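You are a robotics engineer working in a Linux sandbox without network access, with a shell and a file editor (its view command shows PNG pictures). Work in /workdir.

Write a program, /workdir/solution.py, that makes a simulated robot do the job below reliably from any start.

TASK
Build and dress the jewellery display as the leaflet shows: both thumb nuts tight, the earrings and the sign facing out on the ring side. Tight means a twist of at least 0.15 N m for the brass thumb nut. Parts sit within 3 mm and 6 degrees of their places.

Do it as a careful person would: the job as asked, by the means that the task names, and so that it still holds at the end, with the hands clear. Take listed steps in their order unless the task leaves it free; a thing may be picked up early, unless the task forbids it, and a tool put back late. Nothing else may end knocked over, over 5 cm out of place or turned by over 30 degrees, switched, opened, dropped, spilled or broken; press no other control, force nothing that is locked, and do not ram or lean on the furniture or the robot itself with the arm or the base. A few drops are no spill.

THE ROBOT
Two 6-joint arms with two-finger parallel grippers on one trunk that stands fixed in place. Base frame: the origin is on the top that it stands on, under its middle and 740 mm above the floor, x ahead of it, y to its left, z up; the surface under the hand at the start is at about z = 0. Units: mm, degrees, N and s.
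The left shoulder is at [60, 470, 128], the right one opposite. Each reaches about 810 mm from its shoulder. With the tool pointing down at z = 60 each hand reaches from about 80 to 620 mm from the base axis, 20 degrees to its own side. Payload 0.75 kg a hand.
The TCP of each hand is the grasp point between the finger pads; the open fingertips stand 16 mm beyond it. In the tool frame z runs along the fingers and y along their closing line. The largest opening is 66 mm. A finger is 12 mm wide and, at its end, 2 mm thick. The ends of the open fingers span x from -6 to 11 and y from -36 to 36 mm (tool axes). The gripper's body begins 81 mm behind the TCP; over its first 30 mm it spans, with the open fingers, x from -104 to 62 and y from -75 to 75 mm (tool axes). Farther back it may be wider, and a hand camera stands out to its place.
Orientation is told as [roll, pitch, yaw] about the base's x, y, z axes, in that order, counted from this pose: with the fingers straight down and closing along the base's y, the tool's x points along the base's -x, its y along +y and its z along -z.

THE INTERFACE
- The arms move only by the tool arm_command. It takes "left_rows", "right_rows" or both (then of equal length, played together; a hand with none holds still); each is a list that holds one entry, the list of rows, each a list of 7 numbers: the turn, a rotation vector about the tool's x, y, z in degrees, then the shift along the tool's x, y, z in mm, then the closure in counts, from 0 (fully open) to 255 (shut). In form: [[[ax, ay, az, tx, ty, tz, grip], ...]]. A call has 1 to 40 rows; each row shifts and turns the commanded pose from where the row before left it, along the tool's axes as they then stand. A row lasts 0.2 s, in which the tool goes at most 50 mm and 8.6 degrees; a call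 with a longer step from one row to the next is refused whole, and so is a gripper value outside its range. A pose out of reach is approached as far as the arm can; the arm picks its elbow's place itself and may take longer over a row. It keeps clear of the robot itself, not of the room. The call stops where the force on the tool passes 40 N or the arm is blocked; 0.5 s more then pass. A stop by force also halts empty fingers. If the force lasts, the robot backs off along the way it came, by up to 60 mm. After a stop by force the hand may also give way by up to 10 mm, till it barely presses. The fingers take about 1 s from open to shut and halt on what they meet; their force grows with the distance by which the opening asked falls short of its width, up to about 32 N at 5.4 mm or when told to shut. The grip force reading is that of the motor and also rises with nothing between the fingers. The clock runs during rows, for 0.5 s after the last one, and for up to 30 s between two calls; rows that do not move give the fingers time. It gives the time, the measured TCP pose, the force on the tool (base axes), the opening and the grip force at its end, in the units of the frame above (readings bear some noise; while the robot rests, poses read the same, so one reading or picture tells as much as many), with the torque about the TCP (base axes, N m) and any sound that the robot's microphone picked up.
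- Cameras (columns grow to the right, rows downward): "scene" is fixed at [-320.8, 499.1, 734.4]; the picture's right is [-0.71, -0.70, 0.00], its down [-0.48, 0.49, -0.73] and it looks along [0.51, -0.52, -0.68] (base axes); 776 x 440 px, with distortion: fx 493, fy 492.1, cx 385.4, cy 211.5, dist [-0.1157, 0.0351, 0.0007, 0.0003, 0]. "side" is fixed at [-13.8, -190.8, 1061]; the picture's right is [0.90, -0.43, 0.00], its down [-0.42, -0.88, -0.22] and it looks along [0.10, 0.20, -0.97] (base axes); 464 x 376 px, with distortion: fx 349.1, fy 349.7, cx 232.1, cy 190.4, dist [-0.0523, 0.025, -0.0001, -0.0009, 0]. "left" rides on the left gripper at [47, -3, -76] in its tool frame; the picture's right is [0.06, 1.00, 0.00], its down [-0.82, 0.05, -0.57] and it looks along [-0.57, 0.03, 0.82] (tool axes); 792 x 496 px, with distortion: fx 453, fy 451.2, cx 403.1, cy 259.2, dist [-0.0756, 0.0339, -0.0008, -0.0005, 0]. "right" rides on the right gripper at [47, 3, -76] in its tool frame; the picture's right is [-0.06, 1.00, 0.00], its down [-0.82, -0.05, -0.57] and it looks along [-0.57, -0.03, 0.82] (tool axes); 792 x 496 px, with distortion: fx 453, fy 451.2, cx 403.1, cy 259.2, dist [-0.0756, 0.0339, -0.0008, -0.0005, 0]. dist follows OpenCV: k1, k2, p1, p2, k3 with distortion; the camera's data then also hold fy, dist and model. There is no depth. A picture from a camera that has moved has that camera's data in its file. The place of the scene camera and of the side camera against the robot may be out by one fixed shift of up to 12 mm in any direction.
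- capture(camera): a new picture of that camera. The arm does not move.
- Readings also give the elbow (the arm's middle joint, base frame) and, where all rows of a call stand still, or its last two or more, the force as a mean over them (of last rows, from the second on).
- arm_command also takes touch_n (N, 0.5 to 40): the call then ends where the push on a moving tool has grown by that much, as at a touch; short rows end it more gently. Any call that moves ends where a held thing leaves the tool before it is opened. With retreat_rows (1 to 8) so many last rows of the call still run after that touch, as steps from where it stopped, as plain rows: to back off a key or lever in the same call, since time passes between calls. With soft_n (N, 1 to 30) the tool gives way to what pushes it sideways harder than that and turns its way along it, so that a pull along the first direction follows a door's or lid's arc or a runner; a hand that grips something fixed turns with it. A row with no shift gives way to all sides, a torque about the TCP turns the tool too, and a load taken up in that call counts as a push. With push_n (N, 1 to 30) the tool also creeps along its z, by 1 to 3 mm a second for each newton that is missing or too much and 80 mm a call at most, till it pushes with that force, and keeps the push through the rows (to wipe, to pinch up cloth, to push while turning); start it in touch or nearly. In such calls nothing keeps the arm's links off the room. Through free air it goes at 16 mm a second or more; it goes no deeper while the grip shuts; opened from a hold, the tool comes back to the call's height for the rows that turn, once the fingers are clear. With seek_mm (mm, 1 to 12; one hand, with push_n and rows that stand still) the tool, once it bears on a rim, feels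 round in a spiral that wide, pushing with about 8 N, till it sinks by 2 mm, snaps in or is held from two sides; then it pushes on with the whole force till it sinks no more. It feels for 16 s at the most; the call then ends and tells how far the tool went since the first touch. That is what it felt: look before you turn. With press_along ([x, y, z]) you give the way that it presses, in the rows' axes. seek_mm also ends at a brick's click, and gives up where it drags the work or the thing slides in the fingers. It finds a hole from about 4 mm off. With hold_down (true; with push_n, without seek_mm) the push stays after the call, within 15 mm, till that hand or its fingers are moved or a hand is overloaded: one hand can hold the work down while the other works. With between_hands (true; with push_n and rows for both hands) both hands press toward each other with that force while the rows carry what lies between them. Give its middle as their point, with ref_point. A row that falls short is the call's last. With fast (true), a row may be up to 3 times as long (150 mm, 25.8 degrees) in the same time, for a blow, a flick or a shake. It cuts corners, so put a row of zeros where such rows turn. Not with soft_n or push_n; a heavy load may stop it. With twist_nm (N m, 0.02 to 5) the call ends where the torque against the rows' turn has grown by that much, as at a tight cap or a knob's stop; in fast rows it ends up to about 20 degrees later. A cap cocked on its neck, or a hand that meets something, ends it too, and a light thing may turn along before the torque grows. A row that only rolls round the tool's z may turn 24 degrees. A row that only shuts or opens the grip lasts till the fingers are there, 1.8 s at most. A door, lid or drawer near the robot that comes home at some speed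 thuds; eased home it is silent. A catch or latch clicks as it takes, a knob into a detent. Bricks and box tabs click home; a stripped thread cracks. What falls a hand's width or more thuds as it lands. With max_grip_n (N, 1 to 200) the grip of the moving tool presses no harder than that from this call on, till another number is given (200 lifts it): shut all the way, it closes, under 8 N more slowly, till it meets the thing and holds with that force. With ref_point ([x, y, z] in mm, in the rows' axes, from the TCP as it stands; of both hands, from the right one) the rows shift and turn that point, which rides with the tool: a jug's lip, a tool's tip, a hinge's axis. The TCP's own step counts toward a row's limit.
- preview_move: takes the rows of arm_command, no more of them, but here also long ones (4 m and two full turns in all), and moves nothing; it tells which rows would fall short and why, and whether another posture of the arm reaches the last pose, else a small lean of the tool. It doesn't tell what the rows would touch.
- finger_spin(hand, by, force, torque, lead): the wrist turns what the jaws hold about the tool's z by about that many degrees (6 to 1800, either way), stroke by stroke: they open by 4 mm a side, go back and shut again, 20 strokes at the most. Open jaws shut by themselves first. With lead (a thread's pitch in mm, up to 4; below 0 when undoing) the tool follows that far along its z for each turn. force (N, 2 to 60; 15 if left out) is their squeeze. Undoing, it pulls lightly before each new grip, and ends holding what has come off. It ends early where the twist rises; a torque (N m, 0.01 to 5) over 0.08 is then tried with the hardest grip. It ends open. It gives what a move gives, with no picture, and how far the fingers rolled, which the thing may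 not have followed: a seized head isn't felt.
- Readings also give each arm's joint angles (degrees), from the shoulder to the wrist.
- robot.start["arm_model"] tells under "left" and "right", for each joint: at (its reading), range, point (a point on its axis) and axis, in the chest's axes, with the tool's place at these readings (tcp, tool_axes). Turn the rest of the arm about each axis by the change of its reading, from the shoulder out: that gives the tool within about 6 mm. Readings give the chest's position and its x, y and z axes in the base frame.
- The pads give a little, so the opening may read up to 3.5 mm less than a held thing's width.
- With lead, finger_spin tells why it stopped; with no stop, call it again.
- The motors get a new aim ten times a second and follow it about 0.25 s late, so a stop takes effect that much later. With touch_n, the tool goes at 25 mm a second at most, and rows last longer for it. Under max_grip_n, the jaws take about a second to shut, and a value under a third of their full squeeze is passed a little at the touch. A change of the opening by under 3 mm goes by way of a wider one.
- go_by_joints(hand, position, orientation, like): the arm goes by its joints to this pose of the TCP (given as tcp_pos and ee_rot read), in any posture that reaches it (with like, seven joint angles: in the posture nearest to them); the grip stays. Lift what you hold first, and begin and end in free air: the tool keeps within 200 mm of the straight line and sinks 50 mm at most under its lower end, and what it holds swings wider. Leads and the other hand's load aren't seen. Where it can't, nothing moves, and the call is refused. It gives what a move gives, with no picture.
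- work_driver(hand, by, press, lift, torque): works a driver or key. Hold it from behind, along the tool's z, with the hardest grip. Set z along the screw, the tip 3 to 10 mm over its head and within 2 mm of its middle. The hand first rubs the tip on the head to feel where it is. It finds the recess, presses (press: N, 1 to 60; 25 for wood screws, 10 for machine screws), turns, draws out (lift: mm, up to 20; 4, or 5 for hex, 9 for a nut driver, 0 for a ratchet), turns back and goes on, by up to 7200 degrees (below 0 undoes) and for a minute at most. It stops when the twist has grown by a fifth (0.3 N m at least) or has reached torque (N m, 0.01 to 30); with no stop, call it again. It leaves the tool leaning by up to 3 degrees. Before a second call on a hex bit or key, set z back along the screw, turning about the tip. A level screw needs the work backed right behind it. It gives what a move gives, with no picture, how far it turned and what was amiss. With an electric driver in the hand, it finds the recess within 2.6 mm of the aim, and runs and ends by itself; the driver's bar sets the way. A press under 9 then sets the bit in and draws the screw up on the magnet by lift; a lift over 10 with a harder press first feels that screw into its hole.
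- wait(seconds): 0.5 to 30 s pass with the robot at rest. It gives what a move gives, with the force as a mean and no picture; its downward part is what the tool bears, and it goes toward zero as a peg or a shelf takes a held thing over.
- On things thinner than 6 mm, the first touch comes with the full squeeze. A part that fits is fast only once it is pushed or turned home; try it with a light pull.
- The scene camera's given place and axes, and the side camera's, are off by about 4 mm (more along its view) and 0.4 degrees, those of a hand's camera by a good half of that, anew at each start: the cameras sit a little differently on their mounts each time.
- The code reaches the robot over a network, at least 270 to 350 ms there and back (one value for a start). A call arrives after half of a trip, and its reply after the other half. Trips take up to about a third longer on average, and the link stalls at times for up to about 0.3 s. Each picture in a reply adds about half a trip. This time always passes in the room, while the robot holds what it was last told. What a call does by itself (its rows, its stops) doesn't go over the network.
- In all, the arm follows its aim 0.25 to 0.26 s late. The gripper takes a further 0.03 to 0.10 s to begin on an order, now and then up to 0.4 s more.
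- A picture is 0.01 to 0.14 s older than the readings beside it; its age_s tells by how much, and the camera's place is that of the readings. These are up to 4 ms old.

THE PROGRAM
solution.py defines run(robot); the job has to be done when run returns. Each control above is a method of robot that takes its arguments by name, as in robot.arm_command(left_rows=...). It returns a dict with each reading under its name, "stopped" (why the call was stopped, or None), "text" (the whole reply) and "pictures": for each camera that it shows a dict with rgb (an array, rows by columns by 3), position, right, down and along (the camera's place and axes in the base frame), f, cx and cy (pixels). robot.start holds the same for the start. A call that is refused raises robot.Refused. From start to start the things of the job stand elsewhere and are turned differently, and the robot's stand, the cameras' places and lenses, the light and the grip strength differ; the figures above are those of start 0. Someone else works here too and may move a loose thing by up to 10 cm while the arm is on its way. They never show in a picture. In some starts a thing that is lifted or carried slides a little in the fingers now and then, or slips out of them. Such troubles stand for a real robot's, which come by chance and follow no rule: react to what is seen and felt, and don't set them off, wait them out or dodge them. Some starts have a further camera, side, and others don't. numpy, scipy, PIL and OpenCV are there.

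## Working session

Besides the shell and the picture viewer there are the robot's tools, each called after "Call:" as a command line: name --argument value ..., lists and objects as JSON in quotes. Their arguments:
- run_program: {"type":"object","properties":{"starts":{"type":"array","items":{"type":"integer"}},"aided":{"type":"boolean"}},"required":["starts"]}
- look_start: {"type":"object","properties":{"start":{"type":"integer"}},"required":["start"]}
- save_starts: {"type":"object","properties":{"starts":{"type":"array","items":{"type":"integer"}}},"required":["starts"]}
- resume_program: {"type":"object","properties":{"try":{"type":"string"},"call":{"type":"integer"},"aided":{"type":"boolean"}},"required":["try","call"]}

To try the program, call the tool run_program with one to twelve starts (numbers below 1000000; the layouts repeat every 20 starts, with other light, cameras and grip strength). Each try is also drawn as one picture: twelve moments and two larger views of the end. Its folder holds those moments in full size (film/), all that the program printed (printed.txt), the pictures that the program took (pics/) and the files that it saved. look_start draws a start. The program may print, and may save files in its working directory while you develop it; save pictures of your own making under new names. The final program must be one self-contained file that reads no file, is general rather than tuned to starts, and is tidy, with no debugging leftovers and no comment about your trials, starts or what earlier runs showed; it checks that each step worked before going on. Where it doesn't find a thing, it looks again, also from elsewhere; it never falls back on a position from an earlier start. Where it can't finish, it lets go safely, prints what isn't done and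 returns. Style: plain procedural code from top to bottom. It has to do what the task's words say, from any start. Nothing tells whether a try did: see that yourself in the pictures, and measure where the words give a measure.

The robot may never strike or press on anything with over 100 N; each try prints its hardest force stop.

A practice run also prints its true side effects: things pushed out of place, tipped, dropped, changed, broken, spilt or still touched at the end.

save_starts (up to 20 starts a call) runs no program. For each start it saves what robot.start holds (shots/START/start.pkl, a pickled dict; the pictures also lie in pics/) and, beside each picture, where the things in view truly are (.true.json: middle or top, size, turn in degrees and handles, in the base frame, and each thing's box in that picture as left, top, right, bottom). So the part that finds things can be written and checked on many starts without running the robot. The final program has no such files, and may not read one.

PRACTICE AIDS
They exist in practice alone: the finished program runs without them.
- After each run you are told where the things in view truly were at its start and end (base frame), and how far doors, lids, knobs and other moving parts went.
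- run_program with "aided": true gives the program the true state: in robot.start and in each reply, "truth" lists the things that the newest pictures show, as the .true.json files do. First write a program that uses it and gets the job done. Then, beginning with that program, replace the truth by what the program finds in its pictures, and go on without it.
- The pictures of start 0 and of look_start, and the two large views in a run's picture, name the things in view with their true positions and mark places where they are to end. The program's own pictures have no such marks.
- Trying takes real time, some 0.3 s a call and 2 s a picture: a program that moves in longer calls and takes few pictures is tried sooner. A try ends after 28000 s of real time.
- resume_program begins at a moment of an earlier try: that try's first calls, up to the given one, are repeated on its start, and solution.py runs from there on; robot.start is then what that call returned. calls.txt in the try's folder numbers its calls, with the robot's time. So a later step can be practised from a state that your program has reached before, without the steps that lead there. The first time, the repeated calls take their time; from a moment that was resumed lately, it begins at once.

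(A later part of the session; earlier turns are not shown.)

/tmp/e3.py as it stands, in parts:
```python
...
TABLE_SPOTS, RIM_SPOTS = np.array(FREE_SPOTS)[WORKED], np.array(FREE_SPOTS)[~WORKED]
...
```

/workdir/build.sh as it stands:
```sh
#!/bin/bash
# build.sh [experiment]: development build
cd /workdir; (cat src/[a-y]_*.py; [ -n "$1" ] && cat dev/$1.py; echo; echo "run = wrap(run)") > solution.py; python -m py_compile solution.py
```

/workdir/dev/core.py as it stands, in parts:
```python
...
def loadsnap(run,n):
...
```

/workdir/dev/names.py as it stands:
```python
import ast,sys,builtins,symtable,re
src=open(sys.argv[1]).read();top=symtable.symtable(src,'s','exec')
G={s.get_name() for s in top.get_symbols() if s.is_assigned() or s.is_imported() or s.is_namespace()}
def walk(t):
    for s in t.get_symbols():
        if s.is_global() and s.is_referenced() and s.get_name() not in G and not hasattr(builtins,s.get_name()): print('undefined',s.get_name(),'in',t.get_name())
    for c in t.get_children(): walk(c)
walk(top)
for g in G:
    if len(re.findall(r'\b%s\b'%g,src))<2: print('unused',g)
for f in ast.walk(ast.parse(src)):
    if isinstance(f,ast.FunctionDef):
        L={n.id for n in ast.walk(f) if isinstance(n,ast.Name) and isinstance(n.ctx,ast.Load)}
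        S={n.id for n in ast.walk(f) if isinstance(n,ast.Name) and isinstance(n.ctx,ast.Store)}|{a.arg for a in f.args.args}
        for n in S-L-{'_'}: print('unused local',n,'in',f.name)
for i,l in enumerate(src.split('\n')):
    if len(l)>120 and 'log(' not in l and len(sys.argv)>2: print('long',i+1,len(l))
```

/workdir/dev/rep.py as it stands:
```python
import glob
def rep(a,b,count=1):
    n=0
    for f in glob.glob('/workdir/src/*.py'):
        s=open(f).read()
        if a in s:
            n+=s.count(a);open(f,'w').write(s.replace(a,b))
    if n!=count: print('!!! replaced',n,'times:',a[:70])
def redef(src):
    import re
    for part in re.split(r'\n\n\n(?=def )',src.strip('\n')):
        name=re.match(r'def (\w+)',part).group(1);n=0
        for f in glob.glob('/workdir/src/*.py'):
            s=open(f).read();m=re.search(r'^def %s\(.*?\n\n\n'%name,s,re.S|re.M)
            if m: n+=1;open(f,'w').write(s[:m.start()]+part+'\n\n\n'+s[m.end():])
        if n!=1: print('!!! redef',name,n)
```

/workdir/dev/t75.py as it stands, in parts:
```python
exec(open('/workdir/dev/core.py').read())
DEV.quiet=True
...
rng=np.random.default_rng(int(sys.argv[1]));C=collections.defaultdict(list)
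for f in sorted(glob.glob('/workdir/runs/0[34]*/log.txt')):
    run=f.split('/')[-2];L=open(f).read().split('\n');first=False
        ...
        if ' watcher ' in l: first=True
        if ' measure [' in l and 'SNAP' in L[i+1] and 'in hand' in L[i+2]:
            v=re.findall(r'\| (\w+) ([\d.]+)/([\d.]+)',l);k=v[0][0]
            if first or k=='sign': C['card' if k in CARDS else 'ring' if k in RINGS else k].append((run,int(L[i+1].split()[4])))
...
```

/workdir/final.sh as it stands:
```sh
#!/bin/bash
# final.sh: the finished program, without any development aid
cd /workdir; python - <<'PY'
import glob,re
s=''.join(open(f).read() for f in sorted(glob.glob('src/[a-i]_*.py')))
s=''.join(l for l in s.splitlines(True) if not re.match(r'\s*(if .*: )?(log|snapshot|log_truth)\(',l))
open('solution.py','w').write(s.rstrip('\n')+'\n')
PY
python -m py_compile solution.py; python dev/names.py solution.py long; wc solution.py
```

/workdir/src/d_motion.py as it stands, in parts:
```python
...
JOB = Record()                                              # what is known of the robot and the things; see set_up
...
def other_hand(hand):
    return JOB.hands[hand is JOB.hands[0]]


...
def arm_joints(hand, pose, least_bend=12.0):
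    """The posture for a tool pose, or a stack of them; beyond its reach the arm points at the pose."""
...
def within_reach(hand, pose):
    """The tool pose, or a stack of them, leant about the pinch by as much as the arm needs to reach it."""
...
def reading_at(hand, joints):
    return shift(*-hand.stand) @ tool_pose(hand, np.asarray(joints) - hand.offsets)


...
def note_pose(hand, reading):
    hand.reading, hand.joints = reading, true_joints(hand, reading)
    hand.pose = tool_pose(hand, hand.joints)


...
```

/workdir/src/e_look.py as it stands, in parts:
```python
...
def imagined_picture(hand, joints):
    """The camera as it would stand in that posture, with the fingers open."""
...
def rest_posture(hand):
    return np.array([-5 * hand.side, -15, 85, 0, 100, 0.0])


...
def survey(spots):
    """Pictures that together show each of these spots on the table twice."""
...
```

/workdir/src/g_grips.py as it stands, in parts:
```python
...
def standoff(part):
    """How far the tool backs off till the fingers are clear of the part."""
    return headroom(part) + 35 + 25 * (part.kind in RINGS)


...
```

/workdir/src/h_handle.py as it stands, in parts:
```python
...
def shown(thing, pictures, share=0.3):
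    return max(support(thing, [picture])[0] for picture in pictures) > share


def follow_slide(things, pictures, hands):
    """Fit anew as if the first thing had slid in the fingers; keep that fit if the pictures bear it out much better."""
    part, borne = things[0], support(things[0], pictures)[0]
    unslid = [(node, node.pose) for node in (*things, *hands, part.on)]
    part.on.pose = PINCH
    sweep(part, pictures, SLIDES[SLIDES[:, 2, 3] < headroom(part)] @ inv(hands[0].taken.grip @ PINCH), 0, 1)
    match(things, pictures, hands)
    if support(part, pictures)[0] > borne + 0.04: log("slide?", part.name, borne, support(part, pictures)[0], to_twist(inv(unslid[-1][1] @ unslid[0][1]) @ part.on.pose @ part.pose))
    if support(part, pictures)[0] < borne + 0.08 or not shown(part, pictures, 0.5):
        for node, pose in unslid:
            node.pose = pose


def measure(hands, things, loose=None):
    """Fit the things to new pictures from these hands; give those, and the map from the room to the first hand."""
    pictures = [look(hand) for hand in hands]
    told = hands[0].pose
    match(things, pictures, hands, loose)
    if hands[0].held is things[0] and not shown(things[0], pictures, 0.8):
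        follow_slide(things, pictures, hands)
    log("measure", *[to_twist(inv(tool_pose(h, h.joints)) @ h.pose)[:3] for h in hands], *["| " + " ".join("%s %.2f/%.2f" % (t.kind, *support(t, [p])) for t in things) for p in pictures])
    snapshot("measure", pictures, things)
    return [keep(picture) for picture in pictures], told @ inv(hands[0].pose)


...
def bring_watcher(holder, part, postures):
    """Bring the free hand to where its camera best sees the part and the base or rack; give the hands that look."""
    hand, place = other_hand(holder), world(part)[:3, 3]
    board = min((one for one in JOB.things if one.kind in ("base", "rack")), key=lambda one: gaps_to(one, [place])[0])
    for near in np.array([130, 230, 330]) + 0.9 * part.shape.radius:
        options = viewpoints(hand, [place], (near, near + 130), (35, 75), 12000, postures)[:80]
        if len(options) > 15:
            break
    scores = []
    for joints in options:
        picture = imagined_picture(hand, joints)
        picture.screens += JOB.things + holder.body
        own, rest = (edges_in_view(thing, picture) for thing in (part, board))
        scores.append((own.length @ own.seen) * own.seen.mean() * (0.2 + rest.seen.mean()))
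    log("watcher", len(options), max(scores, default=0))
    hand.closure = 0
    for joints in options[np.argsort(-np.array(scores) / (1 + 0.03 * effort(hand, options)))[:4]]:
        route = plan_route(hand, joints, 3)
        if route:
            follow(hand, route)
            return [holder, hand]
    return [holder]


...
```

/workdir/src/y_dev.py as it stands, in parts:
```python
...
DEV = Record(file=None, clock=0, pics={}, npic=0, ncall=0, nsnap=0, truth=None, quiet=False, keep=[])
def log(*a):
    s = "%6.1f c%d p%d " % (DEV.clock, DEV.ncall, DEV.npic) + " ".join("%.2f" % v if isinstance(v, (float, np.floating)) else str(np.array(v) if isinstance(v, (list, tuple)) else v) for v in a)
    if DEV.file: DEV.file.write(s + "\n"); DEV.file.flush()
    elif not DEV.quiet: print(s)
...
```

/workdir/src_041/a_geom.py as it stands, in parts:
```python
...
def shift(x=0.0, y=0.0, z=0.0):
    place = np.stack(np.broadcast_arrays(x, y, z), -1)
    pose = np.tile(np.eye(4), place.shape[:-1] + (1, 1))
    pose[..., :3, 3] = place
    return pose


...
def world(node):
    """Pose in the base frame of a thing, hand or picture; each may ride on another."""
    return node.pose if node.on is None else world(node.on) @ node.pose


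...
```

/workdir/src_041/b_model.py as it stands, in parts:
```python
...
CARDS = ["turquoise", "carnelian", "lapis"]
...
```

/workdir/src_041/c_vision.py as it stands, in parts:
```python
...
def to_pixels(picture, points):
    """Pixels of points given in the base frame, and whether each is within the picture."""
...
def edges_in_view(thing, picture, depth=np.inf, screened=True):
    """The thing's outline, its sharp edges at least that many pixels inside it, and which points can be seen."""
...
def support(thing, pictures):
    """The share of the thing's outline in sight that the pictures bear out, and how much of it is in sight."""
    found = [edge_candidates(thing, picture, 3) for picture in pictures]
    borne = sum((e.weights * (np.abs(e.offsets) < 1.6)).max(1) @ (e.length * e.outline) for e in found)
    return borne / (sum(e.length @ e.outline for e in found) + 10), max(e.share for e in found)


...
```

View /workdir/v/a.png

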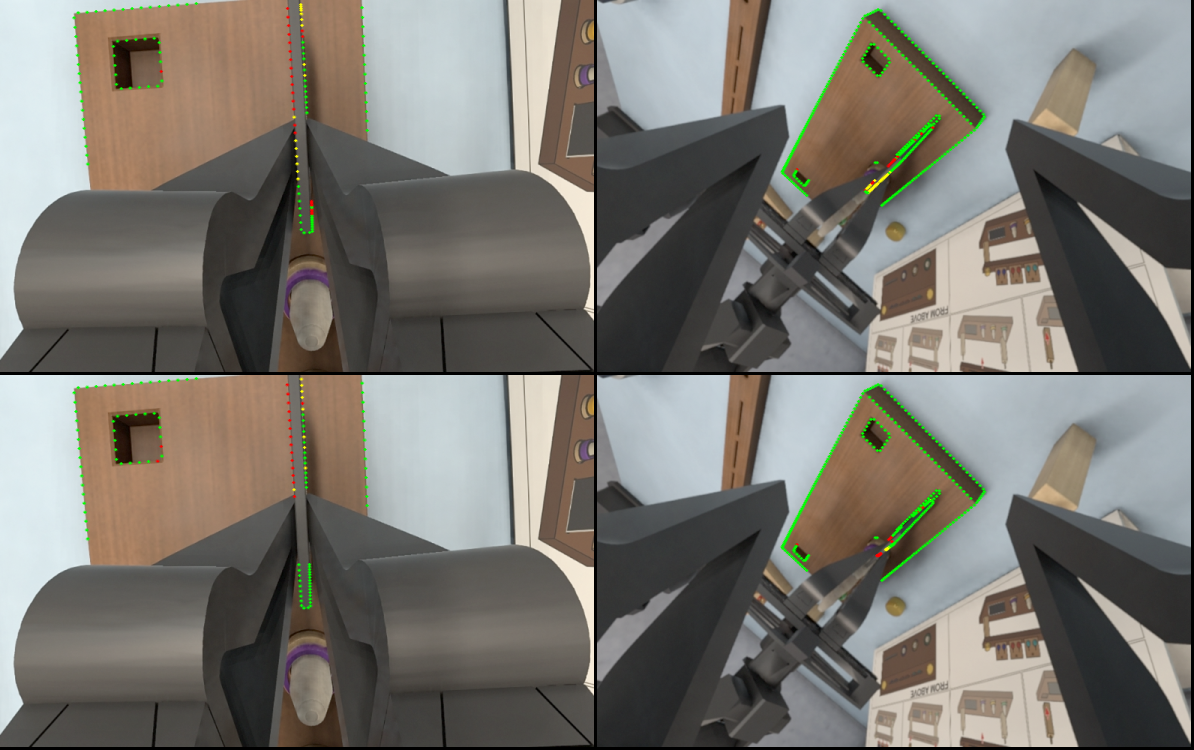

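```bash
cd /workdir && cat > /tmp/e5.py <<'EOF'
import sys; sys.path.insert(0, "/workdir/dev")
from rep import *
rep("if hands[0].held is things[0] and not shown(things[0], pictures, 0.8):","if hands[0].held is things[0] and support(things[0], pictures)[0] < 0.75:")
rep("< borne + 0.08 or","< borne + 0.1 or")
rep('''        scores.append((own.length @ own.seen) * own.seen.mean() * (0.2 + rest.seen.mean()))
''','''        scores.append((own.length @ own.seen) * own.seen.mean() * (0.2 + rest.seen.mean()))
        if part is holder.held and part.kind in JOB.slots:      # its holder sees it edge-on, so this hand mustn't
            sight = world(picture)[:3, 3] - place
            scores[-1] *= min(0.3, 0.03 + abs(sight @ world(part)[:3, 1]) / norm(sight))
''')
EOF
python3 /tmp/e5.py; cat > /tmp/t.py <<'EOF'
exec(open('/workdir/dev/core.py').read())
DEV.quiet=True
import re
out=[]
for f in sorted(glob.glob('/workdir/runs/0[34]*/log.txt')):
    run=f.split('/')[-2];L=open(f).read().split('\n');first=False
    for i,l in enumerate(L[:-2]):
        if ' watcher ' in l: first=True
        if ' measure [' in l and 'SNAP' in L[i+1] and 'in hand' in L[i+2]:
            k=re.findall(r'\| (\w+) ',l)[0]
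            if first and k in CARDS+['sign']:
                pics,things=loadsnap(run,int(L[i+1].split()[4]));part=things[0]
                s=world(pics[-1])[:3,3]-world(part)[:3,3]
                out.append((round(abs(s@world(part)[:3,1])/norm(s),2),len(pics),k,run,int(L[i+1].split()[4])))
            first=False
out.sort();print(len(out));
def follow(hand,route): note_pose(hand,reading_at(hand,route[-1]))
for o in out[:16]:
    pics,things=loadsnap(*o[3:]);part=things[0];h=pics[0].hand;w=other_hand(h)
    if not hasattr(h,'mishaps'): h.mishaps=w.mishaps=[]
    note_pose(h,h.reading);note_pose(w,reading_at(w,rest_posture(w)))
    hands=bring_watcher(h,part,[h.joints,*arm_joints(h,within_reach(h,shift(z=-32)@h.pose@shift(z=[0,-standoff(part)])))])
    s=(w.pose@w.mount)[:3,3]-world(part)[:3,3];p=imagined_picture(w,w.joints);p.screens+=JOB.things+h.body
    print(*o,'->',len(hands),round(abs(s@world(part)[:3,1])/norm(s),2),round(norm(s)),edges_in_view(part,p).seen.mean().round(2))
EOF
timeout 200 python3 /tmp/t.py
```

```text
83
0.01 2 sign 039_start2051 59 -> 2 0.73 214 0.85
0.01 2 sign 040_start2079 64 -> 2 0.83 233 0.83
0.02 1 lapis 039_start2020 152 -> 2 0.47 332 0.91
0.02 2 sign 039_start1011 56 -> 2 0.73 214 0.85
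0.18 2 turquoise 039_start2020 127 -> 2 0.49 209 0.88
0.22 2 turquoise 040_start2049 125 -> 2 0.26 385 0.85
0.4 2 turquoise 040_start2040 121 -> 2 0.52 234 0.86
0.41 2 lapis 040_start2079 150 -> 2 0.51 252 0.88
0.43 2 lapis 042_start3000 141 -> 2 0.45 344 0.89
0.46 2 lapis 040_start2091 154 -> 2 0.5 285 0.88
0.51 2 carnelian 040_start2033 120 -> 2 0.8 214 0.92
0.54 2 carnelian 040_start2037 141 -> 2 0.76 249 0.89
0.55 2 carnelian 039_start2037 156 -> 2 0.79 259 0.89
0.55 2 turquoise 042_start3000 119 -> 2 0.41 213 0.86
0.57 2 carnelian 040_start2079 138 -> 2 0.69 241 0.9
0.57 2 turquoise 040_start2049 131 -> 2 0.63 252 0.89
```

```bash
cd /workdir && grep -H "slipped" runs/0*/printed.txt | grep -v "^runs/044" | sed 's#runs/##; s#/printed.txt##' | awk '{print $1,$4,$5}' | sort | uniq -c | head -40; ls -d runs/*start* | wc -l; cat > /tmp/t.py <<'EOF'
exec(open('/workdir/dev/core.py').read())
loadsnap('045_start3005',36)
def follow(hand,route): note_pose(hand,reading_at(hand,route[-1]))
def look(hand): return imagined_picture(hand,hand.joints)
def keep(p): return p
for h in JOB.hands: h.width=66
pics=survey(RIM_SPOTS)
for p in pics:
    px,ok=to_pixels(p,np.array([[624,-323,8.]]));print(world(p)[:3,3].round(),ok,px.round())
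EOF
timeout 200 python3 /tmp/t.py
```

```text
      1 022_start21:Trying cone has
      1 022_start22:Trying post has
      1 022_start23:Trying jade has
      1 022_start24:Trying nut has
      1 022_start26:Trying nut has
      1 022_start27:Trying shelf has
      1 022_start28:Trying shelf has
      1 022_start35:Trying jade has
      1 023_start22:Trying post has
      1 023_start23:Trying jade has
      1 023_start26:Trying nut has
      1 023_start28:Trying  
      1 023_start28:Trying shelf has
      1 025_start1018:Trying nut has
      1 038_start2015:Trying shelf has
      1 039_start2020:Trying nut has
      1 045_start3005:Trying nut has
203
   0.0 c0 p0 survey 13 [278  55  44]
[ 469. -133.  332.] [False] [[205. 597.]]
[ 414. -352.  346.] [ True] [[646. 255.]]
[ 398. -269.  309.] [ True] [[413. 288.]]
[ 330. -428.  361.] [False] [[508. 496.]]
[ 533. -366.  332.] [ True] [[427. 109.]]
[ 398. -349.  334.] [False] [[-293.  -83.]]
[136. -11. 344.] [False] [[-6469.  6343.]]
[377. 407. 340.] [False] [[-1278.  1135.]]
[434. 322. 369.] [False] [[ 31. 526.]]
[368. 399. 384.] [False] [[-1412. -1220.]]
[201. 365. 315.] [False] [[-698647.   28271.]]
[467. 116. 337.] [False] [[ 375. -598.]]
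[ 91. 133. 325.] [False] [[-1565.  4674.]]
```

```bash
cd /workdir && ./final.sh && ./build.sh && cp -r src src_046
```

```text
unused local row in stones_of
 1938 11545 93960 solution.py
```

Call:
run_program --starts '[3012,3013,3014,3015,3016,3017,3018,3019,3020,3021,3022,3023]'

```text
start 3012: the program ran to its end; ended at 1659 s after 793 calls; force stops 0; side effects: none; picture: runs/046_start3012/film.png
truly, at the start (base frame, mm): display base middle [389.0, -27.0, 13.0], turned -90.0 degrees; square post middle [483.0, 130.0, 60.0], turned -69.0 degrees; square post middle [452.0, -232.0, 60.0], turned -77.0 degrees; slotted shelf middle [170.0, 23.0, 8.0], turned 114.0 degrees; ring cone middle [488.0, 25.0, 27.0], turned 11.0 degrees; jade ring middle [242.0, 217.0, 5.0], turned -43.0 degrees; ring cone middle [445.0, 243.0, 27.0], turned -155.0 degrees; amber ring middle [379.0, 244.0, 5.0], turned 14.0 degrees; ring cone middle [326.0, 200.0, 27.0], turned 85.0 degrees; amethyst ring middle [188.0, 291.0, 5.0], turned 140.0 degrees; turquoise earring card middle [404.0, -423.0, 41.0], turned -100.0 degrees; carnelian earring card middle [487.0, -351.0, 41.0], turned -100.0 degrees; lapis earring card middle [418.0, -339.0, 41.0], turned -100.0 degrees; small sign middle [472.0, -435.0, 31.0], turned -100.0 degrees; brass thumb nut middle [437.0, 192.0, 8.0], turned -140.0 degrees; brass thumb nut middle [232.0, -196.0, 8.0], turned -61.0 degrees
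truly, at the end (base frame, mm): display base middle [386.0, -28.0, 13.0], turned -91.0 degrees; square post middle [423.0, 83.0, 70.0], turned -93.0 degrees; square post middle [420.0, -141.0, 70.0], turned -93.0 degrees; slotted shelf middle [422.0, -29.0, 113.0], turned 89.0 degrees; ring cone middle [352.0, -38.0, 46.0], turned -76.0 degrees; jade ring middle [354.0, 71.0, 36.0], turned 88.0 degrees; ring cone middle [353.0, 17.0, 46.0], turned -143.0 degrees; amber ring middle [353.0, 16.0, 36.0], turned -155.0 degrees; ring cone middle [354.0, 72.0, 46.0], turned -155.0 degrees; amethyst ring middle [351.0, -39.0, 36.0], turned -27.0 degrees; turquoise earring card middle [420.0, 28.0, 144.0], turned -91.0 degrees; carnelian earring card middle [419.0, -28.0, 144.0], turned -91.0 degrees; lapis earring card middle [418.0, -84.0, 144.0], turned -91.0 degrees; small sign middle [350.0, -109.0, 39.0], turned -91.0 degrees; brass thumb nut middle [423.0, 83.0, 129.0], turned -159.0 degrees; brass thumb nut middle [420.0, -141.0, 129.0], turned 131.0 degrees
The display is built and dressed.

start 3013: the program ran to its end; ended at 1744 s after 805 calls; force stops 0; side effects: none; picture: runs/046_start3013/film.png
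truly, at the start (base frame, mm): display base middle [394.0, -61.0, 13.0], turned -86.0 degrees; square post middle [422.0, 180.0, 60.0], turned -100.0 degrees; square post middle [477.0, -269.0, 60.0], turned -92.0 degrees; slotted shelf middle [160.0, -29.0, 8.0], turned 126.0 degrees; ring cone middle [496.0, 139.0, 27.0], turned -83.0 degrees; jade ring middle [149.0, 265.0, 5.0], turned 7.0 degrees; ring cone middle [380.0, 133.0, 27.0], turned -36.0 degrees; amber ring middle [279.0, 197.0, 5.0], turned -13.0 degrees; ring cone middle [326.0, 114.0, 27.0], turned 80.0 degrees; amethyst ring middle [386.0, 282.0, 5.0], turned 93.0 degrees; turquoise earring card middle [354.0, -349.0, 41.0], turned -95.0 degrees; carnelian earring card middle [432.0, -271.0, 41.0], turned -95.0 degrees; lapis earring card middle [362.0, -265.0, 41.0], turned -95.0 degrees; small sign middle [423.0, -356.0, 31.0], turned -95.0 degrees; brass thumb nut middle [314.0, 317.0, 8.0], turned -38.0 degrees; brass thumb nut middle [162.0, -320.0, 8.0], turned 25.0 degrees
truly, at the end (base frame, mm): display base middle [394.0, -63.0, 13.0], turned -86.0 degrees; square post middle [422.0, 51.0, 70.0], turned -88.0 degrees; square post middle [437.0, -173.0, 70.0], turned -88.0 degrees; slotted shelf middle [430.0, -60.0, 113.0], turned 94.0 degrees; ring cone middle [357.0, -21.0, 46.0], turned -105.0 degrees; jade ring middle [353.0, 33.0, 36.0], turned 156.0 degrees; ring cone middle [360.0, -76.0, 46.0], turned -152.0 degrees; amber ring middle [357.0, -22.0, 36.0], turned 67.0 degrees; ring cone middle [353.0, 34.0, 46.0], turned -71.0 degrees; amethyst ring middle [359.0, -76.0, 36.0], turned 152.0 degrees; turquoise earring card middle [423.0, -4.0, 144.0], turned -86.0 degrees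; carnelian earring card middle [426.0, -60.0, 144.0], turned -86.0 degrees; lapis earring card middle [430.0, -116.0, 144.0], turned -86.0 degrees; small sign middle [366.0, -147.0, 39.0], turned -86.0 degrees; brass thumb nut middle [422.0, 51.0, 129.0], turned 69.0 degrees; brass thumb nut middle [437.0, -173.0, 129.0], turned -145.0 degrees
The display is built and dressed.

start 3014: the program ran to its end; ended at 1868 s after 871 calls; force stops 0; side effects: none; picture: runs/046_start3014/film.png
truly, at the start (base frame, mm): display base middle [294.0, 54.0, 13.0], turned -91.0 degrees; square post middle [349.0, 258.0, 60.0], turned -57.0 degrees; square post middle [393.0, -206.0, 60.0], turned -96.0 degrees; slotted shelf middle [190.0, -15.0, 8.0], turned -91.0 degrees; ring cone middle [85.0, -41.0, 27.0], turned -5.0 degrees; jade ring middle [273.0, 343.0, 5.0], turned -57.0 degrees; ring cone middle [178.0, 154.0, 27.0], turned 92.0 degrees; amber ring middle [428.0, 284.0, 5.0], turned 124.0 degrees; ring cone middle [203.0, 379.0, 27.0], turned -69.0 degrees; amethyst ring middle [103.0, 284.0, 5.0], turned -37.0 degrees; turquoise earring card middle [192.0, -365.0, 41.0], turned -61.0 degrees; carnelian earring card middle [212.0, -257.0, 41.0], turned -61.0 degrees; lapis earring card middle [151.0, -290.0, 41.0], turned -61.0 degrees; small sign middle [252.0, -332.0, 31.0], turned -61.0 degrees; brass thumb nut middle [202.0, 285.0, 8.0], turned -65.0 degrees; brass thumb nut middle [494.0, -272.0, 8.0], turned 35.0 degrees
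truly, at the end (base frame, mm): display base middle [292.0, 51.0, 13.0], turned -92.0 degrees; square post middle [332.0, 162.0, 70.0], turned 86.0 degrees; square post middle [324.0, -62.0, 70.0], turned -94.0 degrees; slotted shelf middle [328.0, 50.0, 113.0], turned -92.0 degrees; ring cone middle [258.0, 42.0, 46.0], turned -67.0 degrees; jade ring middle [261.0, 152.0, 36.0], turned -133.0 degrees; ring cone middle [262.0, 152.0, 46.0], turned 63.0 degrees; amber ring middle [260.0, 97.0, 36.0], turned -42.0 degrees; ring cone middle [260.0, 97.0, 46.0], turned -161.0 degrees; amethyst ring middle [259.0, 42.0, 36.0], turned -81.0 degrees; turquoise earring card middle [327.0, 107.0, 144.0], turned -92.0 degrees; carnelian earring card middle [325.0, 50.0, 144.0], turned -92.0 degrees; lapis earring card middle [323.0, -5.0, 144.0], turned -92.0 degrees; small sign middle [255.0, -29.0, 39.0], turned -92.0 degrees; brass thumb nut middle [332.0, 162.0, 129.0], turned -111.0 degrees; brass thumb nut middle [324.0, -62.0, 129.0], turned 49.0 degrees
Trying again: out of reach
Trying again: out of reach
The display is built and dressed.

start 3015: the program ran to its end; ended at 1975 s after 882 calls; force stops 0; side effects: none; picture: runs/046_start3015/film.png
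truly, at the start (base frame, mm): display base middle [405.0, -25.0, 13.0], turned -91.0 degrees; square post middle [404.0, 139.0, 60.0], turned -99.0 degrees; square post middle [361.0, -250.0, 60.0], turned -117.0 degrees; slotted shelf middle [301.0, 25.0, 8.0], turned 88.0 degrees; ring cone middle [371.0, 224.0, 27.0], turned -173.0 degrees; jade ring middle [482.0, 169.0, 5.0], turned -73.0 degrees; ring cone middle [262.0, 301.0, 27.0], turned 103.0 degrees; amber ring middle [181.0, 125.0, 5.0], turned 114.0 degrees; ring cone middle [238.0, 246.0, 27.0], turned -98.0 degrees; amethyst ring middle [499.0, -107.0, 5.0], turned -84.0 degrees; turquoise earring card middle [175.0, -282.0, 41.0], turned -105.0 degrees; carnelian earring card middle [265.0, -217.0, 41.0], turned -105.0 degrees; lapis earring card middle [197.0, -199.0, 41.0], turned -105.0 degrees; small sign middle [243.0, -299.0, 31.0], turned -105.0 degrees; brass thumb nut middle [305.0, 215.0, 8.0], turned 53.0 degrees; brass thumb nut middle [207.0, -109.0, 8.0], turned -30.0 degrees
truly, at the end (base frame, mm): display base middle [402.0, -26.0, 13.0], turned -92.0 degrees; square post middle [441.0, 85.0, 70.0], turned -4.0 degrees; square post middle [435.0, -139.0, 70.0], turned -94.0 degrees; slotted shelf middle [438.0, -27.0, 113.0], turned 88.0 degrees; ring cone middle [371.0, 75.0, 46.0], turned -23.0 degrees; jade ring middle [372.0, 75.0, 36.0], turned 132.0 degrees; ring cone middle [368.0, -35.0, 46.0], turned 176.0 degrees; amber ring middle [370.0, 19.0, 36.0], turned -19.0 degrees; ring cone middle [370.0, 20.0, 46.0], turned 93.0 degrees; amethyst ring middle [368.0, -35.0, 36.0], turned 17.0 degrees; turquoise earring card middle [437.0, 30.0, 144.0], turned -92.0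 degrees; carnelian earring card middle [435.0, -26.0, 144.0], turned -92.0 degrees; lapis earring card middle [433.0, -83.0, 144.0], turned -92.0 degrees; small sign middle [366.0, -107.0, 39.0], turned -92.0 degrees; brass thumb nut middle [441.0, 85.0, 129.0], turned 141.0 degrees; brass thumb nut middle [435.0, -139.0, 129.0], turned 121.0 degrees
The display is built and dressed.

start 3016: the program ran to its end; ended at 1881 s after 845 calls; force stops 0; side effects: none; picture: runs/046_start3016/film.png
truly, at the start (base frame, mm): display base middle [342.0, -9.0, 13.0], turned -90.0 degrees; square post middle [428.0, 233.0, 60.0], turned -98.0 degrees; square post middle [458.0, -143.0, 60.0], turned -77.0 degrees; slotted shelf middle [236.0, 27.0, 8.0], turned -88.0 degrees; ring cone middle [474.0, 262.0, 27.0], turned -57.0 degrees; jade ring middle [518.0, 348.0, 5.0], turned -9.0 degrees; ring cone middle [336.0, 380.0, 27.0], turned -178.0 degrees; amber ring middle [368.0, 253.0, 5.0], turned 82.0 degrees; ring cone middle [143.0, 22.0, 27.0], turned -31.0 degrees; amethyst ring middle [183.0, -132.0, 5.0], turned 72.0 degrees; turquoise earring card middle [282.0, -322.0, 41.0], turned -81.0 degrees; carnelian earring card middle [338.0, -227.0, 41.0], turned -81.0 degrees; lapis earring card middle [269.0, -239.0, 41.0], turned -81.0 degrees; small sign middle [351.0, -311.0, 31.0], turned -81.0 degrees; brass thumb nut middle [171.0, 177.0, 8.0], turned -111.0 degrees; brass thumb nut middle [443.0, -298.0, 8.0], turned -99.0 degrees
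truly, at the end (base frame, mm): display base middle [340.0, -12.0, 13.0], turned -92.0 degrees; square post middle [379.0, 99.0, 70.0], turned 176.0 degrees; square post middle [372.0, -125.0, 70.0], turned -4.0 degrees; slotted shelf middle [376.0, -12.0, 113.0], turned 88.0 degrees; ring cone middle [306.0, -21.0, 46.0], turned -18.0 degrees; jade ring middle [309.0, 88.0, 36.0], turned 154.0 degrees; ring cone middle [307.0, 34.0, 46.0], turned 104.0 degrees; amber ring middle [307.0, 33.0, 36.0], turned -39.0 degrees; ring cone middle [309.0, 89.0, 46.0], turned 174.0 degrees; amethyst ring middle [306.0, -21.0, 36.0], turned -75.0 degrees; turquoise earring card middle [374.0, 45.0, 144.0], turned -92.0 degrees; carnelian earring card middle [373.0, -12.0, 144.0], turned -92.0 degrees; lapis earring card middle [371.0, -68.0, 144.0], turned -92.0 degrees; small sign middle [304.0, -92.0, 39.0], turned -92.0 degrees; brass thumb nut middle [379.0, 99.0, 129.0], turned 18.0 degrees; brass thumb nut middle [372.0, -125.0, 129.0], turned -16.0 degrees
Trying again: the nut isn't where it was expected
The display is built and dressed.

start 3017: the program ran to its end; ended at 1759 s after 836 calls; force stops 0; side effects: none; picture: runs/046_start3017/film.png
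truly, at the start (base frame, mm): display base middle [439.0, -34.0, 13.0], turned -83.0 degrees; square post middle [461.0, 147.0, 60.0], turned -118.0 degrees; square post middle [368.0, -243.0, 60.0], turned -60.0 degrees; slotted shelf middle [216.0, -121.0, 8.0], turned -36.0 degrees; ring cone middle [399.0, 324.0, 27.0], turned -174.0 degrees; jade ring middle [316.0, 228.0, 5.0], turned 118.0 degrees; ring cone middle [288.0, 130.0, 27.0], turned 40.0 degrees; amber ring middle [420.0, 197.0, 5.0], turned -176.0 degrees; ring cone middle [152.0, 264.0, 27.0], turned 31.0 degrees; amethyst ring middle [226.0, 79.0, 5.0], turned 156.0 degrees; turquoise earring card middle [245.0, -425.0, 41.0], turned -55.0 degrees; carnelian earring card middle [255.0, -316.0, 41.0], turned -55.0 degrees; lapis earring card middle [197.0, -355.0, 41.0], turned -55.0 degrees; small sign middle [302.0, -386.0, 31.0], turned -55.0 degrees; brass thumb nut middle [468.0, 242.0, 8.0], turned 89.0 degrees; brass thumb nut middle [434.0, -286.0, 8.0], turned 164.0 degrees
truly, at the end (base frame, mm): display base middle [438.0, -37.0, 13.0], turned -84.0 degrees; square post middle [462.0, 78.0, 70.0], turned -176.0 degrees; square post middle [486.0, -145.0, 70.0], turned -176.0 degrees; slotted shelf middle [474.0, -33.0, 113.0], turned -84.0 degrees; ring cone middle [394.0, 59.0, 46.0], turned -2.0 degrees; jade ring middle [395.0, 58.0, 36.0], turned -38.0 degrees; ring cone middle [400.0, 4.0, 46.0], turned -97.0 degrees; amber ring middle [400.0, 3.0, 36.0], turned -174.0 degrees; ring cone middle [406.0, -50.0, 46.0], turned -114.0 degrees; amethyst ring middle [407.0, -50.0, 36.0], turned 144.0 degrees; turquoise earring card middle [465.0, 23.0, 144.0], turned -84.0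 degrees; carnelian earring card middle [471.0, -33.0, 144.0], turned -84.0 degrees; lapis earring card middle [477.0, -88.0, 144.0], turned -84.0 degrees; small sign middle [413.0, -122.0, 39.0], turned -84.0 degrees; brass thumb nut middle [462.0, 78.0, 129.0], turned 71.0 degrees; brass thumb nut middle [486.0, -145.0, 129.0], turned 94.0 degrees
The display is built and dressed.

start 3018: the program ran to its end; ended at 1649 s after 754 calls; force stops 0; side effects: none; picture: runs/046_start3018/film.png
truly, at the start (base frame, mm): display base middle [427.0, 6.0, 13.0], turned -98.0 degrees; square post middle [446.0, 206.0, 60.0], turned -57.0 degrees; square post middle [473.0, -180.0, 60.0], turned -121.0 degrees; slotted shelf middle [157.0, -1.0, 8.0], turned 83.0 degrees; ring cone middle [485.0, 303.0, 27.0], turned -2.0 degrees; jade ring middle [305.0, 60.0, 5.0], turned 17.0 degrees; ring cone middle [303.0, 183.0, 27.0], turned 90.0 degrees; amber ring middle [578.0, 359.0, 5.0], turned 160.0 degrees; ring cone middle [231.0, 301.0, 27.0], turned -98.0 degrees; amethyst ring middle [397.0, 226.0, 5.0], turned -62.0 degrees; turquoise earring card middle [259.0, -320.0, 41.0], turned -76.0 degrees; carnelian earring card middle [306.0, -220.0, 41.0], turned -76.0 degrees; lapis earring card middle [238.0, -238.0, 41.0], turned -76.0 degrees; small sign middle [326.0, -303.0, 31.0], turned -76.0 degrees; brass thumb nut middle [240.0, 134.0, 8.0], turned -126.0 degrees; brass thumb nut middle [404.0, -175.0, 8.0], turned 5.0 degrees
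truly, at the end (base frame, mm): display base middle [425.0, 4.0, 13.0], turned -99.0 degrees; square post middle [478.0, 109.0, 70.0], turned -11.0 degrees; square post middle [442.0, -113.0, 70.0], turned -101.0 degrees; slotted shelf middle [461.0, -2.0, 113.0], turned 81.0 degrees; ring cone middle [399.0, 53.0, 46.0], turned -126.0 degrees; jade ring middle [409.0, 108.0, 36.0], turned 95.0 degrees; ring cone middle [408.0, 108.0, 46.0], turned -58.0 degrees; amber ring middle [400.0, 53.0, 36.0], turned 76.0 degrees; ring cone middle [390.0, -1.0, 46.0], turned 71.0 degrees; amethyst ring middle [391.0, -1.0, 36.0], turned 170.0 degrees; turquoise earring card middle [466.0, 54.0, 144.0], turned -99.0 degrees; carnelian earring card middle [458.0, -1.0, 144.0], turned -99.0 degrees; lapis earring card middle [449.0, -56.0, 144.0], turned -99.0 degrees; small sign middle [378.0, -71.0, 39.0], turned -99.0 degrees; brass thumb nut middle [478.0, 109.0, 129.0], turned 75.0 degrees; brass thumb nut middle [442.0, -113.0, 129.0], turned -33.0 degrees
The display is built and dressed.

start 3019: the program ran to its end; ended at 1873 s after 865 calls; force stops 0; side effects: none; picture: runs/046_start3019/film.png
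truly, at the start (base frame, mm): display base middle [352.0, 22.0, 13.0], turned 88.0 degrees; square post middle [436.0, 229.0, 60.0], turned -81.0 degrees; square post middle [380.0, -229.0, 60.0], turned -72.0 degrees; slotted shelf middle [180.0, -35.0, 8.0], turned 92.0 degrees; ring cone middle [280.0, 427.0, 27.0], turned 66.0 degrees; jade ring middle [505.0, 356.0, 5.0], turned -178.0 degrees; ring cone middle [97.0, 243.0, 27.0], turned 101.0 degrees; amber ring middle [330.0, 390.0, 5.0], turned 45.0 degrees; ring cone middle [218.0, 170.0, 27.0], turned -29.0 degrees; amethyst ring middle [337.0, 282.0, 5.0], turned -73.0 degrees; turquoise earring card middle [198.0, -315.0, 41.0], turned -112.0 degrees; carnelian earring card middle [295.0, -263.0, 41.0], turned -112.0 degrees; lapis earring card middle [230.0, -236.0, 41.0], turned -112.0 degrees; small sign middle [262.0, -341.0, 31.0], turned -112.0 degrees; brass thumb nut middle [279.0, 229.0, 8.0], turned 90.0 degrees; brass thumb nut middle [453.0, -58.0, 8.0], turned -162.0 degrees
truly, at the end (base frame, mm): display base middle [351.0, 21.0, 13.0], turned 88.0 degrees; square post middle [320.0, 134.0, 70.0], turned 175.0 degrees; square post middle [311.0, -90.0, 70.0], turned -94.0 degrees; slotted shelf middle [315.0, 22.0, 113.0], turned 87.0 degrees; ring cone middle [386.0, 29.0, 46.0], turned 165.0 degrees; jade ring middle [382.0, -81.0, 36.0], turned 34.0 degrees; ring cone middle [384.0, -26.0, 46.0], turned -96.0 degrees; amber ring middle [385.0, -26.0, 36.0], turned 144.0 degrees; ring cone middle [381.0, -81.0, 46.0], turned 73.0 degrees; turquoise earring card middle [316.0, -33.0, 144.0], turned 87.0 degrees; carnelian earring card middle [318.0, 23.0, 144.0], turned 87.0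 degrees; lapis earring card middle [321.0, 78.0, 144.0], turned 87.0 degrees; small sign middle [389.0, 102.0, 39.0], turned 88.0 degrees; brass thumb nut middle [311.0, -90.0, 129.0], turned 116.0 degrees; brass thumb nut middle [320.0, 134.0, 129.0], turned 161.0 degrees; card stock block middle [245.0, -291.0, 9.0], turned -112.0 degrees
The display is built and dressed.

start 3020: the program ran to its end; ended at 1916 s after 892 calls; force stops 0; side effects: none; picture: runs/046_start3020/film.png
truly, at the start (base frame, mm): display base middle [301.0, 7.0, 13.0], turned -87.0 degrees; square post middle [340.0, 192.0, 60.0], turned -112.0 degrees; square post middle [401.0, -83.0, 60.0], turned -86.0 degrees; slotted shelf middle [195.0, 10.0, 8.0], turned -90.0 degrees; ring cone middle [67.0, 201.0, 27.0], turned 112.0 degrees; jade ring middle [331.0, 302.0, 5.0], turned 113.0 degrees; ring cone middle [452.0, 305.0, 27.0], turned -19.0 degrees; amber ring middle [110.0, 149.0, 5.0], turned -56.0 degrees; ring cone middle [277.0, 214.0, 27.0], turned -17.0 degrees; amethyst ring middle [126.0, 332.0, 5.0], turned 100.0 degrees; turquoise earring card middle [172.0, -377.0, 41.0], turned -89.0 degrees; carnelian earring card middle [241.0, -291.0, 41.0], turned -89.0 degrees; lapis earring card middle [171.0, -292.0, 41.0], turned -89.0 degrees; small sign middle [241.0, -376.0, 31.0], turned -89.0 degrees; brass thumb nut middle [95.0, -6.0, 8.0], turned 79.0 degrees; brass thumb nut middle [17.0, -293.0, 8.0], turned -147.0 degrees
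truly, at the end (base frame, mm): display base middle [300.0, 6.0, 13.0], turned -88.0 degrees; square post middle [332.0, 119.0, 70.0], turned -90.0 degrees; square post middle [340.0, -105.0, 70.0], turned 0.0 degrees; slotted shelf middle [336.0, 7.0, 113.0], turned -88.0 degrees; ring cone middle [264.0, 49.0, 46.0], turned 110.0 degrees; jade ring middle [263.0, 105.0, 36.0], turned 77.0 degrees; ring cone middle [263.0, 104.0, 46.0], turned -108.0 degrees; amber ring middle [264.0, 50.0, 36.0], turned -58.0 degrees; ring cone middle [266.0, -6.0, 46.0], turned 45.0 degrees; amethyst ring middle [267.0, -5.0, 36.0], turned 32.0 degrees; turquoise earring card middle [331.0, 63.0, 144.0], turned -88.0 degrees; carnelian earring card middle [333.0, 8.0, 144.0], turned -88.0 degrees; lapis earring card middle [335.0, -49.0, 144.0], turned -88.0 degrees; small sign middle [269.0, -77.0, 39.0], turned -88.0 degrees; brass thumb nut middle [332.0, 119.0, 129.0], turned -177.0 degrees; brass thumb nut middle [340.0, -105.0, 129.0], turned 51.0 degrees
Trying again: the nut has slipped out of the fingers
The display is built and dressed.

start 3021: the program ran to its end; ended at 1750 s after 819 calls; force stops 0; side effects: none; picture: runs/046_start3021/film.png
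truly, at the start (base frame, mm): display base middle [407.0, 16.0, 13.0], turned -89.0 degrees; square post middle [433.0, 180.0, 60.0], turned -89.0 degrees; square post middle [419.0, -199.0, 60.0], turned -58.0 degrees; slotted shelf middle [127.0, -95.0, 8.0], turned 73.0 degrees; ring cone middle [246.0, 87.0, 27.0], turned 142.0 degrees; jade ring middle [516.0, 60.0, 5.0], turned 12.0 degrees; ring cone middle [189.0, 143.0, 27.0], turned -51.0 degrees; amber ring middle [230.0, 341.0, 5.0], turned -128.0 degrees; ring cone middle [324.0, 260.0, 27.0], turned 157.0 degrees; amethyst ring middle [461.0, 396.0, 5.0], turned -109.0 degrees; turquoise earring card middle [388.0, -405.0, 41.0], turned -64.0 degrees; carnelian earring card middle [413.0, -298.0, 41.0], turned -64.0 degrees; lapis earring card middle [350.0, -329.0, 41.0], turned -64.0 degrees; small sign middle [450.0, -374.0, 31.0], turned -64.0 degrees; brass thumb nut middle [286.0, 151.0, 8.0], turned 141.0 degrees; brass thumb nut middle [524.0, -246.0, 8.0], turned -99.0 degrees
truly, at the end (base frame, mm): display base middle [403.0, 12.0, 13.0], turned -92.0 degrees; square post middle [443.0, 123.0, 70.0], turned -94.0 degrees; square post middle [435.0, -101.0, 70.0], turned -94.0 degrees; slotted shelf middle [439.0, 11.0, 113.0], turned 88.0 degrees; ring cone middle [373.0, 113.0, 46.0], turned -26.0 degrees; jade ring middle [373.0, 113.0, 36.0], turned 111.0 degrees; ring cone middle [371.0, 58.0, 46.0], turned 169.0 degrees; amber ring middle [371.0, 57.0, 36.0], turned -40.0 degrees; ring cone middle [369.0, 3.0, 46.0], turned -140.0 degrees; amethyst ring middle [370.0, 3.0, 36.0], turned -77.0 degrees; turquoise earring card middle [437.0, 68.0, 144.0], turned -92.0 degrees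; carnelian earring card middle [435.0, 12.0, 144.0], turned -92.0 degrees; lapis earring card middle [434.0, -44.0, 144.0], turned -92.0 degrees; small sign middle [366.0, -69.0, 39.0], turned -92.0 degrees; brass thumb nut middle [443.0, 123.0, 129.0], turned -24.0 degrees; brass thumb nut middle [435.0, -101.0, 129.0], turned -106.0 degrees
The display is built and dressed.

start 3022: the program ran to its end; ended at 1749 s after 807 calls; force stops 0; side effects: none; picture: runs/046_start3022/film.png
truly, at the start (base frame, mm): display base middle [288.0, 8.0, 13.0], turned -97.0 degrees; square post middle [304.0, 198.0, 60.0], turned -66.0 degrees; square post middle [381.0, -205.0, 60.0], turned -63.0 degrees; slotted shelf middle [118.0, -117.0, 8.0], turned -94.0 degrees; ring cone middle [120.0, 112.0, 27.0], turned 107.0 degrees; jade ring middle [246.0, 336.0, 5.0], turned -72.0 degrees; ring cone middle [88.0, 284.0, 27.0], turned -144.0 degrees; amber ring middle [181.0, 286.0, 5.0], turned -160.0 degrees; ring cone middle [407.0, 301.0, 27.0], turned -35.0 degrees; amethyst ring middle [405.0, -54.0, 5.0], turned -132.0 degrees; turquoise earring card middle [228.0, -273.0, 41.0], turned -107.0 degrees; carnelian earring card middle [320.0, -213.0, 41.0], turned -107.0 degrees; lapis earring card middle [253.0, -192.0, 41.0], turned -107.0 degrees; small sign middle [294.0, -294.0, 31.0], turned -107.0 degrees; brass thumb nut middle [253.0, 216.0, 8.0], turned -70.0 degrees; brass thumb nut middle [204.0, -387.0, 8.0], turned -93.0 degrees
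truly, at the end (base frame, mm): display base middle [286.0, 1.0, 13.0], turned -100.0 degrees; square post middle [340.0, 105.0, 70.0], turned 168.0 degrees; square post middle [303.0, -116.0, 70.0], turned 78.0 degrees; slotted shelf middle [322.0, -5.0, 113.0], turned -100.0 degrees; ring cone middle [269.0, 105.0, 46.0], turned 93.0 degrees; jade ring middle [270.0, 105.0, 36.0], turned -128.0 degrees; ring cone middle [251.0, -3.0, 46.0], turned 148.0 degrees; amber ring middle [261.0, 51.0, 36.0], turned 162.0 degrees; ring cone middle [260.0, 51.0, 46.0], turned 20.0 degrees; amethyst ring middle [251.0, -2.0, 36.0], turned -95.0 degrees; turquoise earring card middle [328.0, 51.0, 144.0], turned -100.0 degrees; carnelian earring card middle [319.0, -4.0, 144.0], turned -100.0 degrees; lapis earring card middle [310.0, -59.0, 144.0], turned -100.0 degrees; small sign middle [239.0, -74.0, 39.0], turned -99.0 degrees; brass thumb nut middle [340.0, 105.0, 129.0], turned 84.0 degrees; brass thumb nut middle [303.0, -116.0, 129.0], turned 124.0 degrees
The display is built and dressed.

start 3023: the program ran to its end; ended at 1652 s after 778 calls; force stops 0; side effects: none; picture: runs/046_start3023/film.png
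truly, at the start (base frame, mm): display base middle [344.0, -38.0, 13.0], turned -103.0 degrees; square post middle [439.0, 205.0, 60.0], turned -96.0 degrees; square post middle [417.0, -220.0, 60.0], turned -125.0 degrees; slotted shelf middle [155.0, -96.0, 8.0], turned -82.0 degrees; ring cone middle [407.0, 140.0, 27.0], turned 95.0 degrees; jade ring middle [300.0, 189.0, 5.0], turned -92.0 degrees; ring cone middle [487.0, 22.0, 27.0], turned -35.0 degrees; amber ring middle [273.0, 398.0, 5.0], turned 19.0 degrees; ring cone middle [290.0, 325.0, 27.0], turned -7.0 degrees; amethyst ring middle [493.0, 139.0, 5.0], turned 27.0 degrees; turquoise earring card middle [304.0, -372.0, 41.0], turned -90.0 degrees; carnelian earring card middle [374.0, -287.0, 41.0], turned -90.0 degrees; lapis earring card middle [304.0, -287.0, 41.0], turned -90.0 degrees; small sign middle [373.0, -372.0, 31.0], turned -90.0 degrees; brass thumb nut middle [321.0, 271.0, 8.0], turned 131.0 degrees; brass thumb nut middle [468.0, -294.0, 8.0], turned -27.0 degrees
truly, at the end (base frame, mm): display base middle [343.0, -44.0, 13.0], turned -104.0 degrees; square post middle [404.0, 56.0, 70.0], turned -106.0 degrees; square post middle [350.0, -161.0, 70.0], turned -106.0 degrees; slotted shelf middle [378.0, -52.0, 113.0], turned -104.0 degrees; ring cone middle [321.0, 8.0, 46.0], turned 126.0 degrees; jade ring middle [334.0, 60.0, 36.0], turned 25.0 degrees; ring cone middle [307.0, -46.0, 46.0], turned -95.0 degrees; amber ring middle [320.0, 7.0, 36.0], turned 109.0 degrees; ring cone middle [334.0, 61.0, 46.0], turned -151.0 degrees; amethyst ring middle [307.0, -47.0, 36.0], turned 12.0 degrees; turquoise earring card middle [388.0, 3.0, 144.0], turned -104.0 degrees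; carnelian earring card middle [375.0, -51.0, 144.0], turned -104.0 degrees; lapis earring card middle [361.0, -106.0, 144.0], turned -104.0 degrees; small sign middle [290.0, -115.0, 39.0], turned -104.0 degrees; brass thumb nut middle [404.0, 56.0, 129.0], turned -128.0 degrees; brass thumb nut middle [350.0, -161.0, 129.0], turned -113.0 degrees
The display is built and dressed.
```

```bash
cd /workdir; ./final.sh; cp solution.py solution_046.py; grep -H "TROUBLE\|NOTE\|slide?" runs/046_*/log.txt | sed 's#runs/046_start##; s#/log.txt##' | cut -c1-260; echo; for d in runs/046_*; do echo -n "${d: -4} "; grep "twists" $d/log.txt | awk '{printf "%s ", $(NF-1)}'; grep " leans " $d/log.txt | awk '{printf "| %s %s %s ", $5,$6,$7}'; grep END $d/log.txt | cut -d' ' -f3-; done
```

```text
unused local row in stones_of
 1938 11545 93960 solution.py
3014:1350.5 c641 p193 NOTE arm_command right right hand out of reach, approached as far as the arm can: row 7 (row 7: the arm would meet the robot's body; short by 5.0 mm and 1.0 degrees)
3014:1350.5 c641 p193 TROUBLE out of reach 
3014:1458.3 c687 p212 NOTE arm_command right right hand out of reach, approached as far as the arm can: row 6 (row 6: the arm would meet the robot's body; short by 4.0 mm and 1.0 degrees)
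3014:1458.3 c687 p212 TROUBLE out of reach 
3014:1588.3 c745 p236 slide? turquoise 0.64 0.68 [-1.98  0.02 -0.64  0.01 -0.11  0.11]
3015:1598.5 c717 p206 slide? turquoise 0.49 0.57 [-2.9  -0.16 -4.79 -0.16  0.05 -0.13]
3015:1676.7 c751 p215 slide? turquoise 0.61 0.66 [-0.25 -0.01 -0.46 -0.01  0.05  0.01]
3016: 535.6 c215 p85 slide? amber 10 0.71 0.75 [  1.61   0.01   0.06  -0.14 -20.66   0.03]
3016: 936.6 c408 p152 TROUBLE the nut isn't where it was expected 
3017: 505.4 c210 p83 slide? amber 10 0.67 0.76 [  1.4   -0.44   1.1   -0.31 -25.8    0.06]
3019:1486.9 c694 p204 slide? turquoise 0.65 0.69 [-1.51  0.07 -0.49  0.07 -0.18  0.08]
3020: 907.1 c416 p154 TROUBLE the nut has slipped out of the fingers 
3020:1697.7 c793 p245 slide? lapis 0.42 0.47 [-0.77  0.02 11.48  0.02 -1.49  0.1 ]
3020:1763.3 c823 p253 slide? lapis 0.57 0.63 [ 0.32 -0.   -0.6  -0.02  0.15  0.13]
3021: 444.4 c184 p73 slide? jade 9 0.58 0.68 [-1.24 -0.06  0.94  0.05  8.73 -0.02]
3021:1590.3 c748 p215 slide? lapis 0.67 0.72 [ 0.09 -0.   -0.43 -0.01  0.29 -0.07]
3022: 457.7 c193 p76 slide? jade 9 0.60 0.68 [  1.3   -0.06   0.34  -0.03 -10.15  -0.04]
3023: 444.6 c182 p73 slide? jade 9 0.52 0.67 [-2.67  0.08  2.59 -0.36 30.03  0.09]
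3023: 873.8 c402 p152 slide? nut 8 0.58 0.62 [-0.01  0.11 -0.07  0.36  0.01  0.05]

3012 0.22 0.21 | 1.69 2.21 1.26 p235 END cpu 194.69 MB 237
3013 0.20 0.20 | 1.85 0.92 1.05 p230 END cpu 181.81 MB 237
3014 0.22 0.21 | 1.57 0.79 2.16 p270 END cpu 222.46 MB 242
3015 0.21 0.21 | 2.67 4.07 3.47 | 0.58 0.51 0.87 p246 END cpu 208.63 MB 239
3016 0.20 0.18 | 3.70 2.61 2.34 | 3.22 3.08 3.04 p248 END cpu 211.40 MB 242
3017 0.21 0.22 | 2.03 1.95 0.20 p235 END cpu 182.35 MB 237
3018 0.22 0.22 | 3.19 2.67 1.01 p218 END cpu 183.87 MB 238
3019 0.25 0.20 | 2.16 2.03 2.01 p249 END cpu 204.67 MB 241
3020 0.21 0.22 | 3.20 1.22 2.08 p270 END cpu 223.17 MB 237
3021 0.20 0.24 | 2.50 2.77 2.04 p232 END cpu 179.57 MB 237
3022 0.21 0.20 | 1.56 1.29 0.77 p234 END cpu 203.23 MB 241
3023 0.23 0.20 | 2.24 1.31 1.55 p227 END cpu 178.77 MB 237
```

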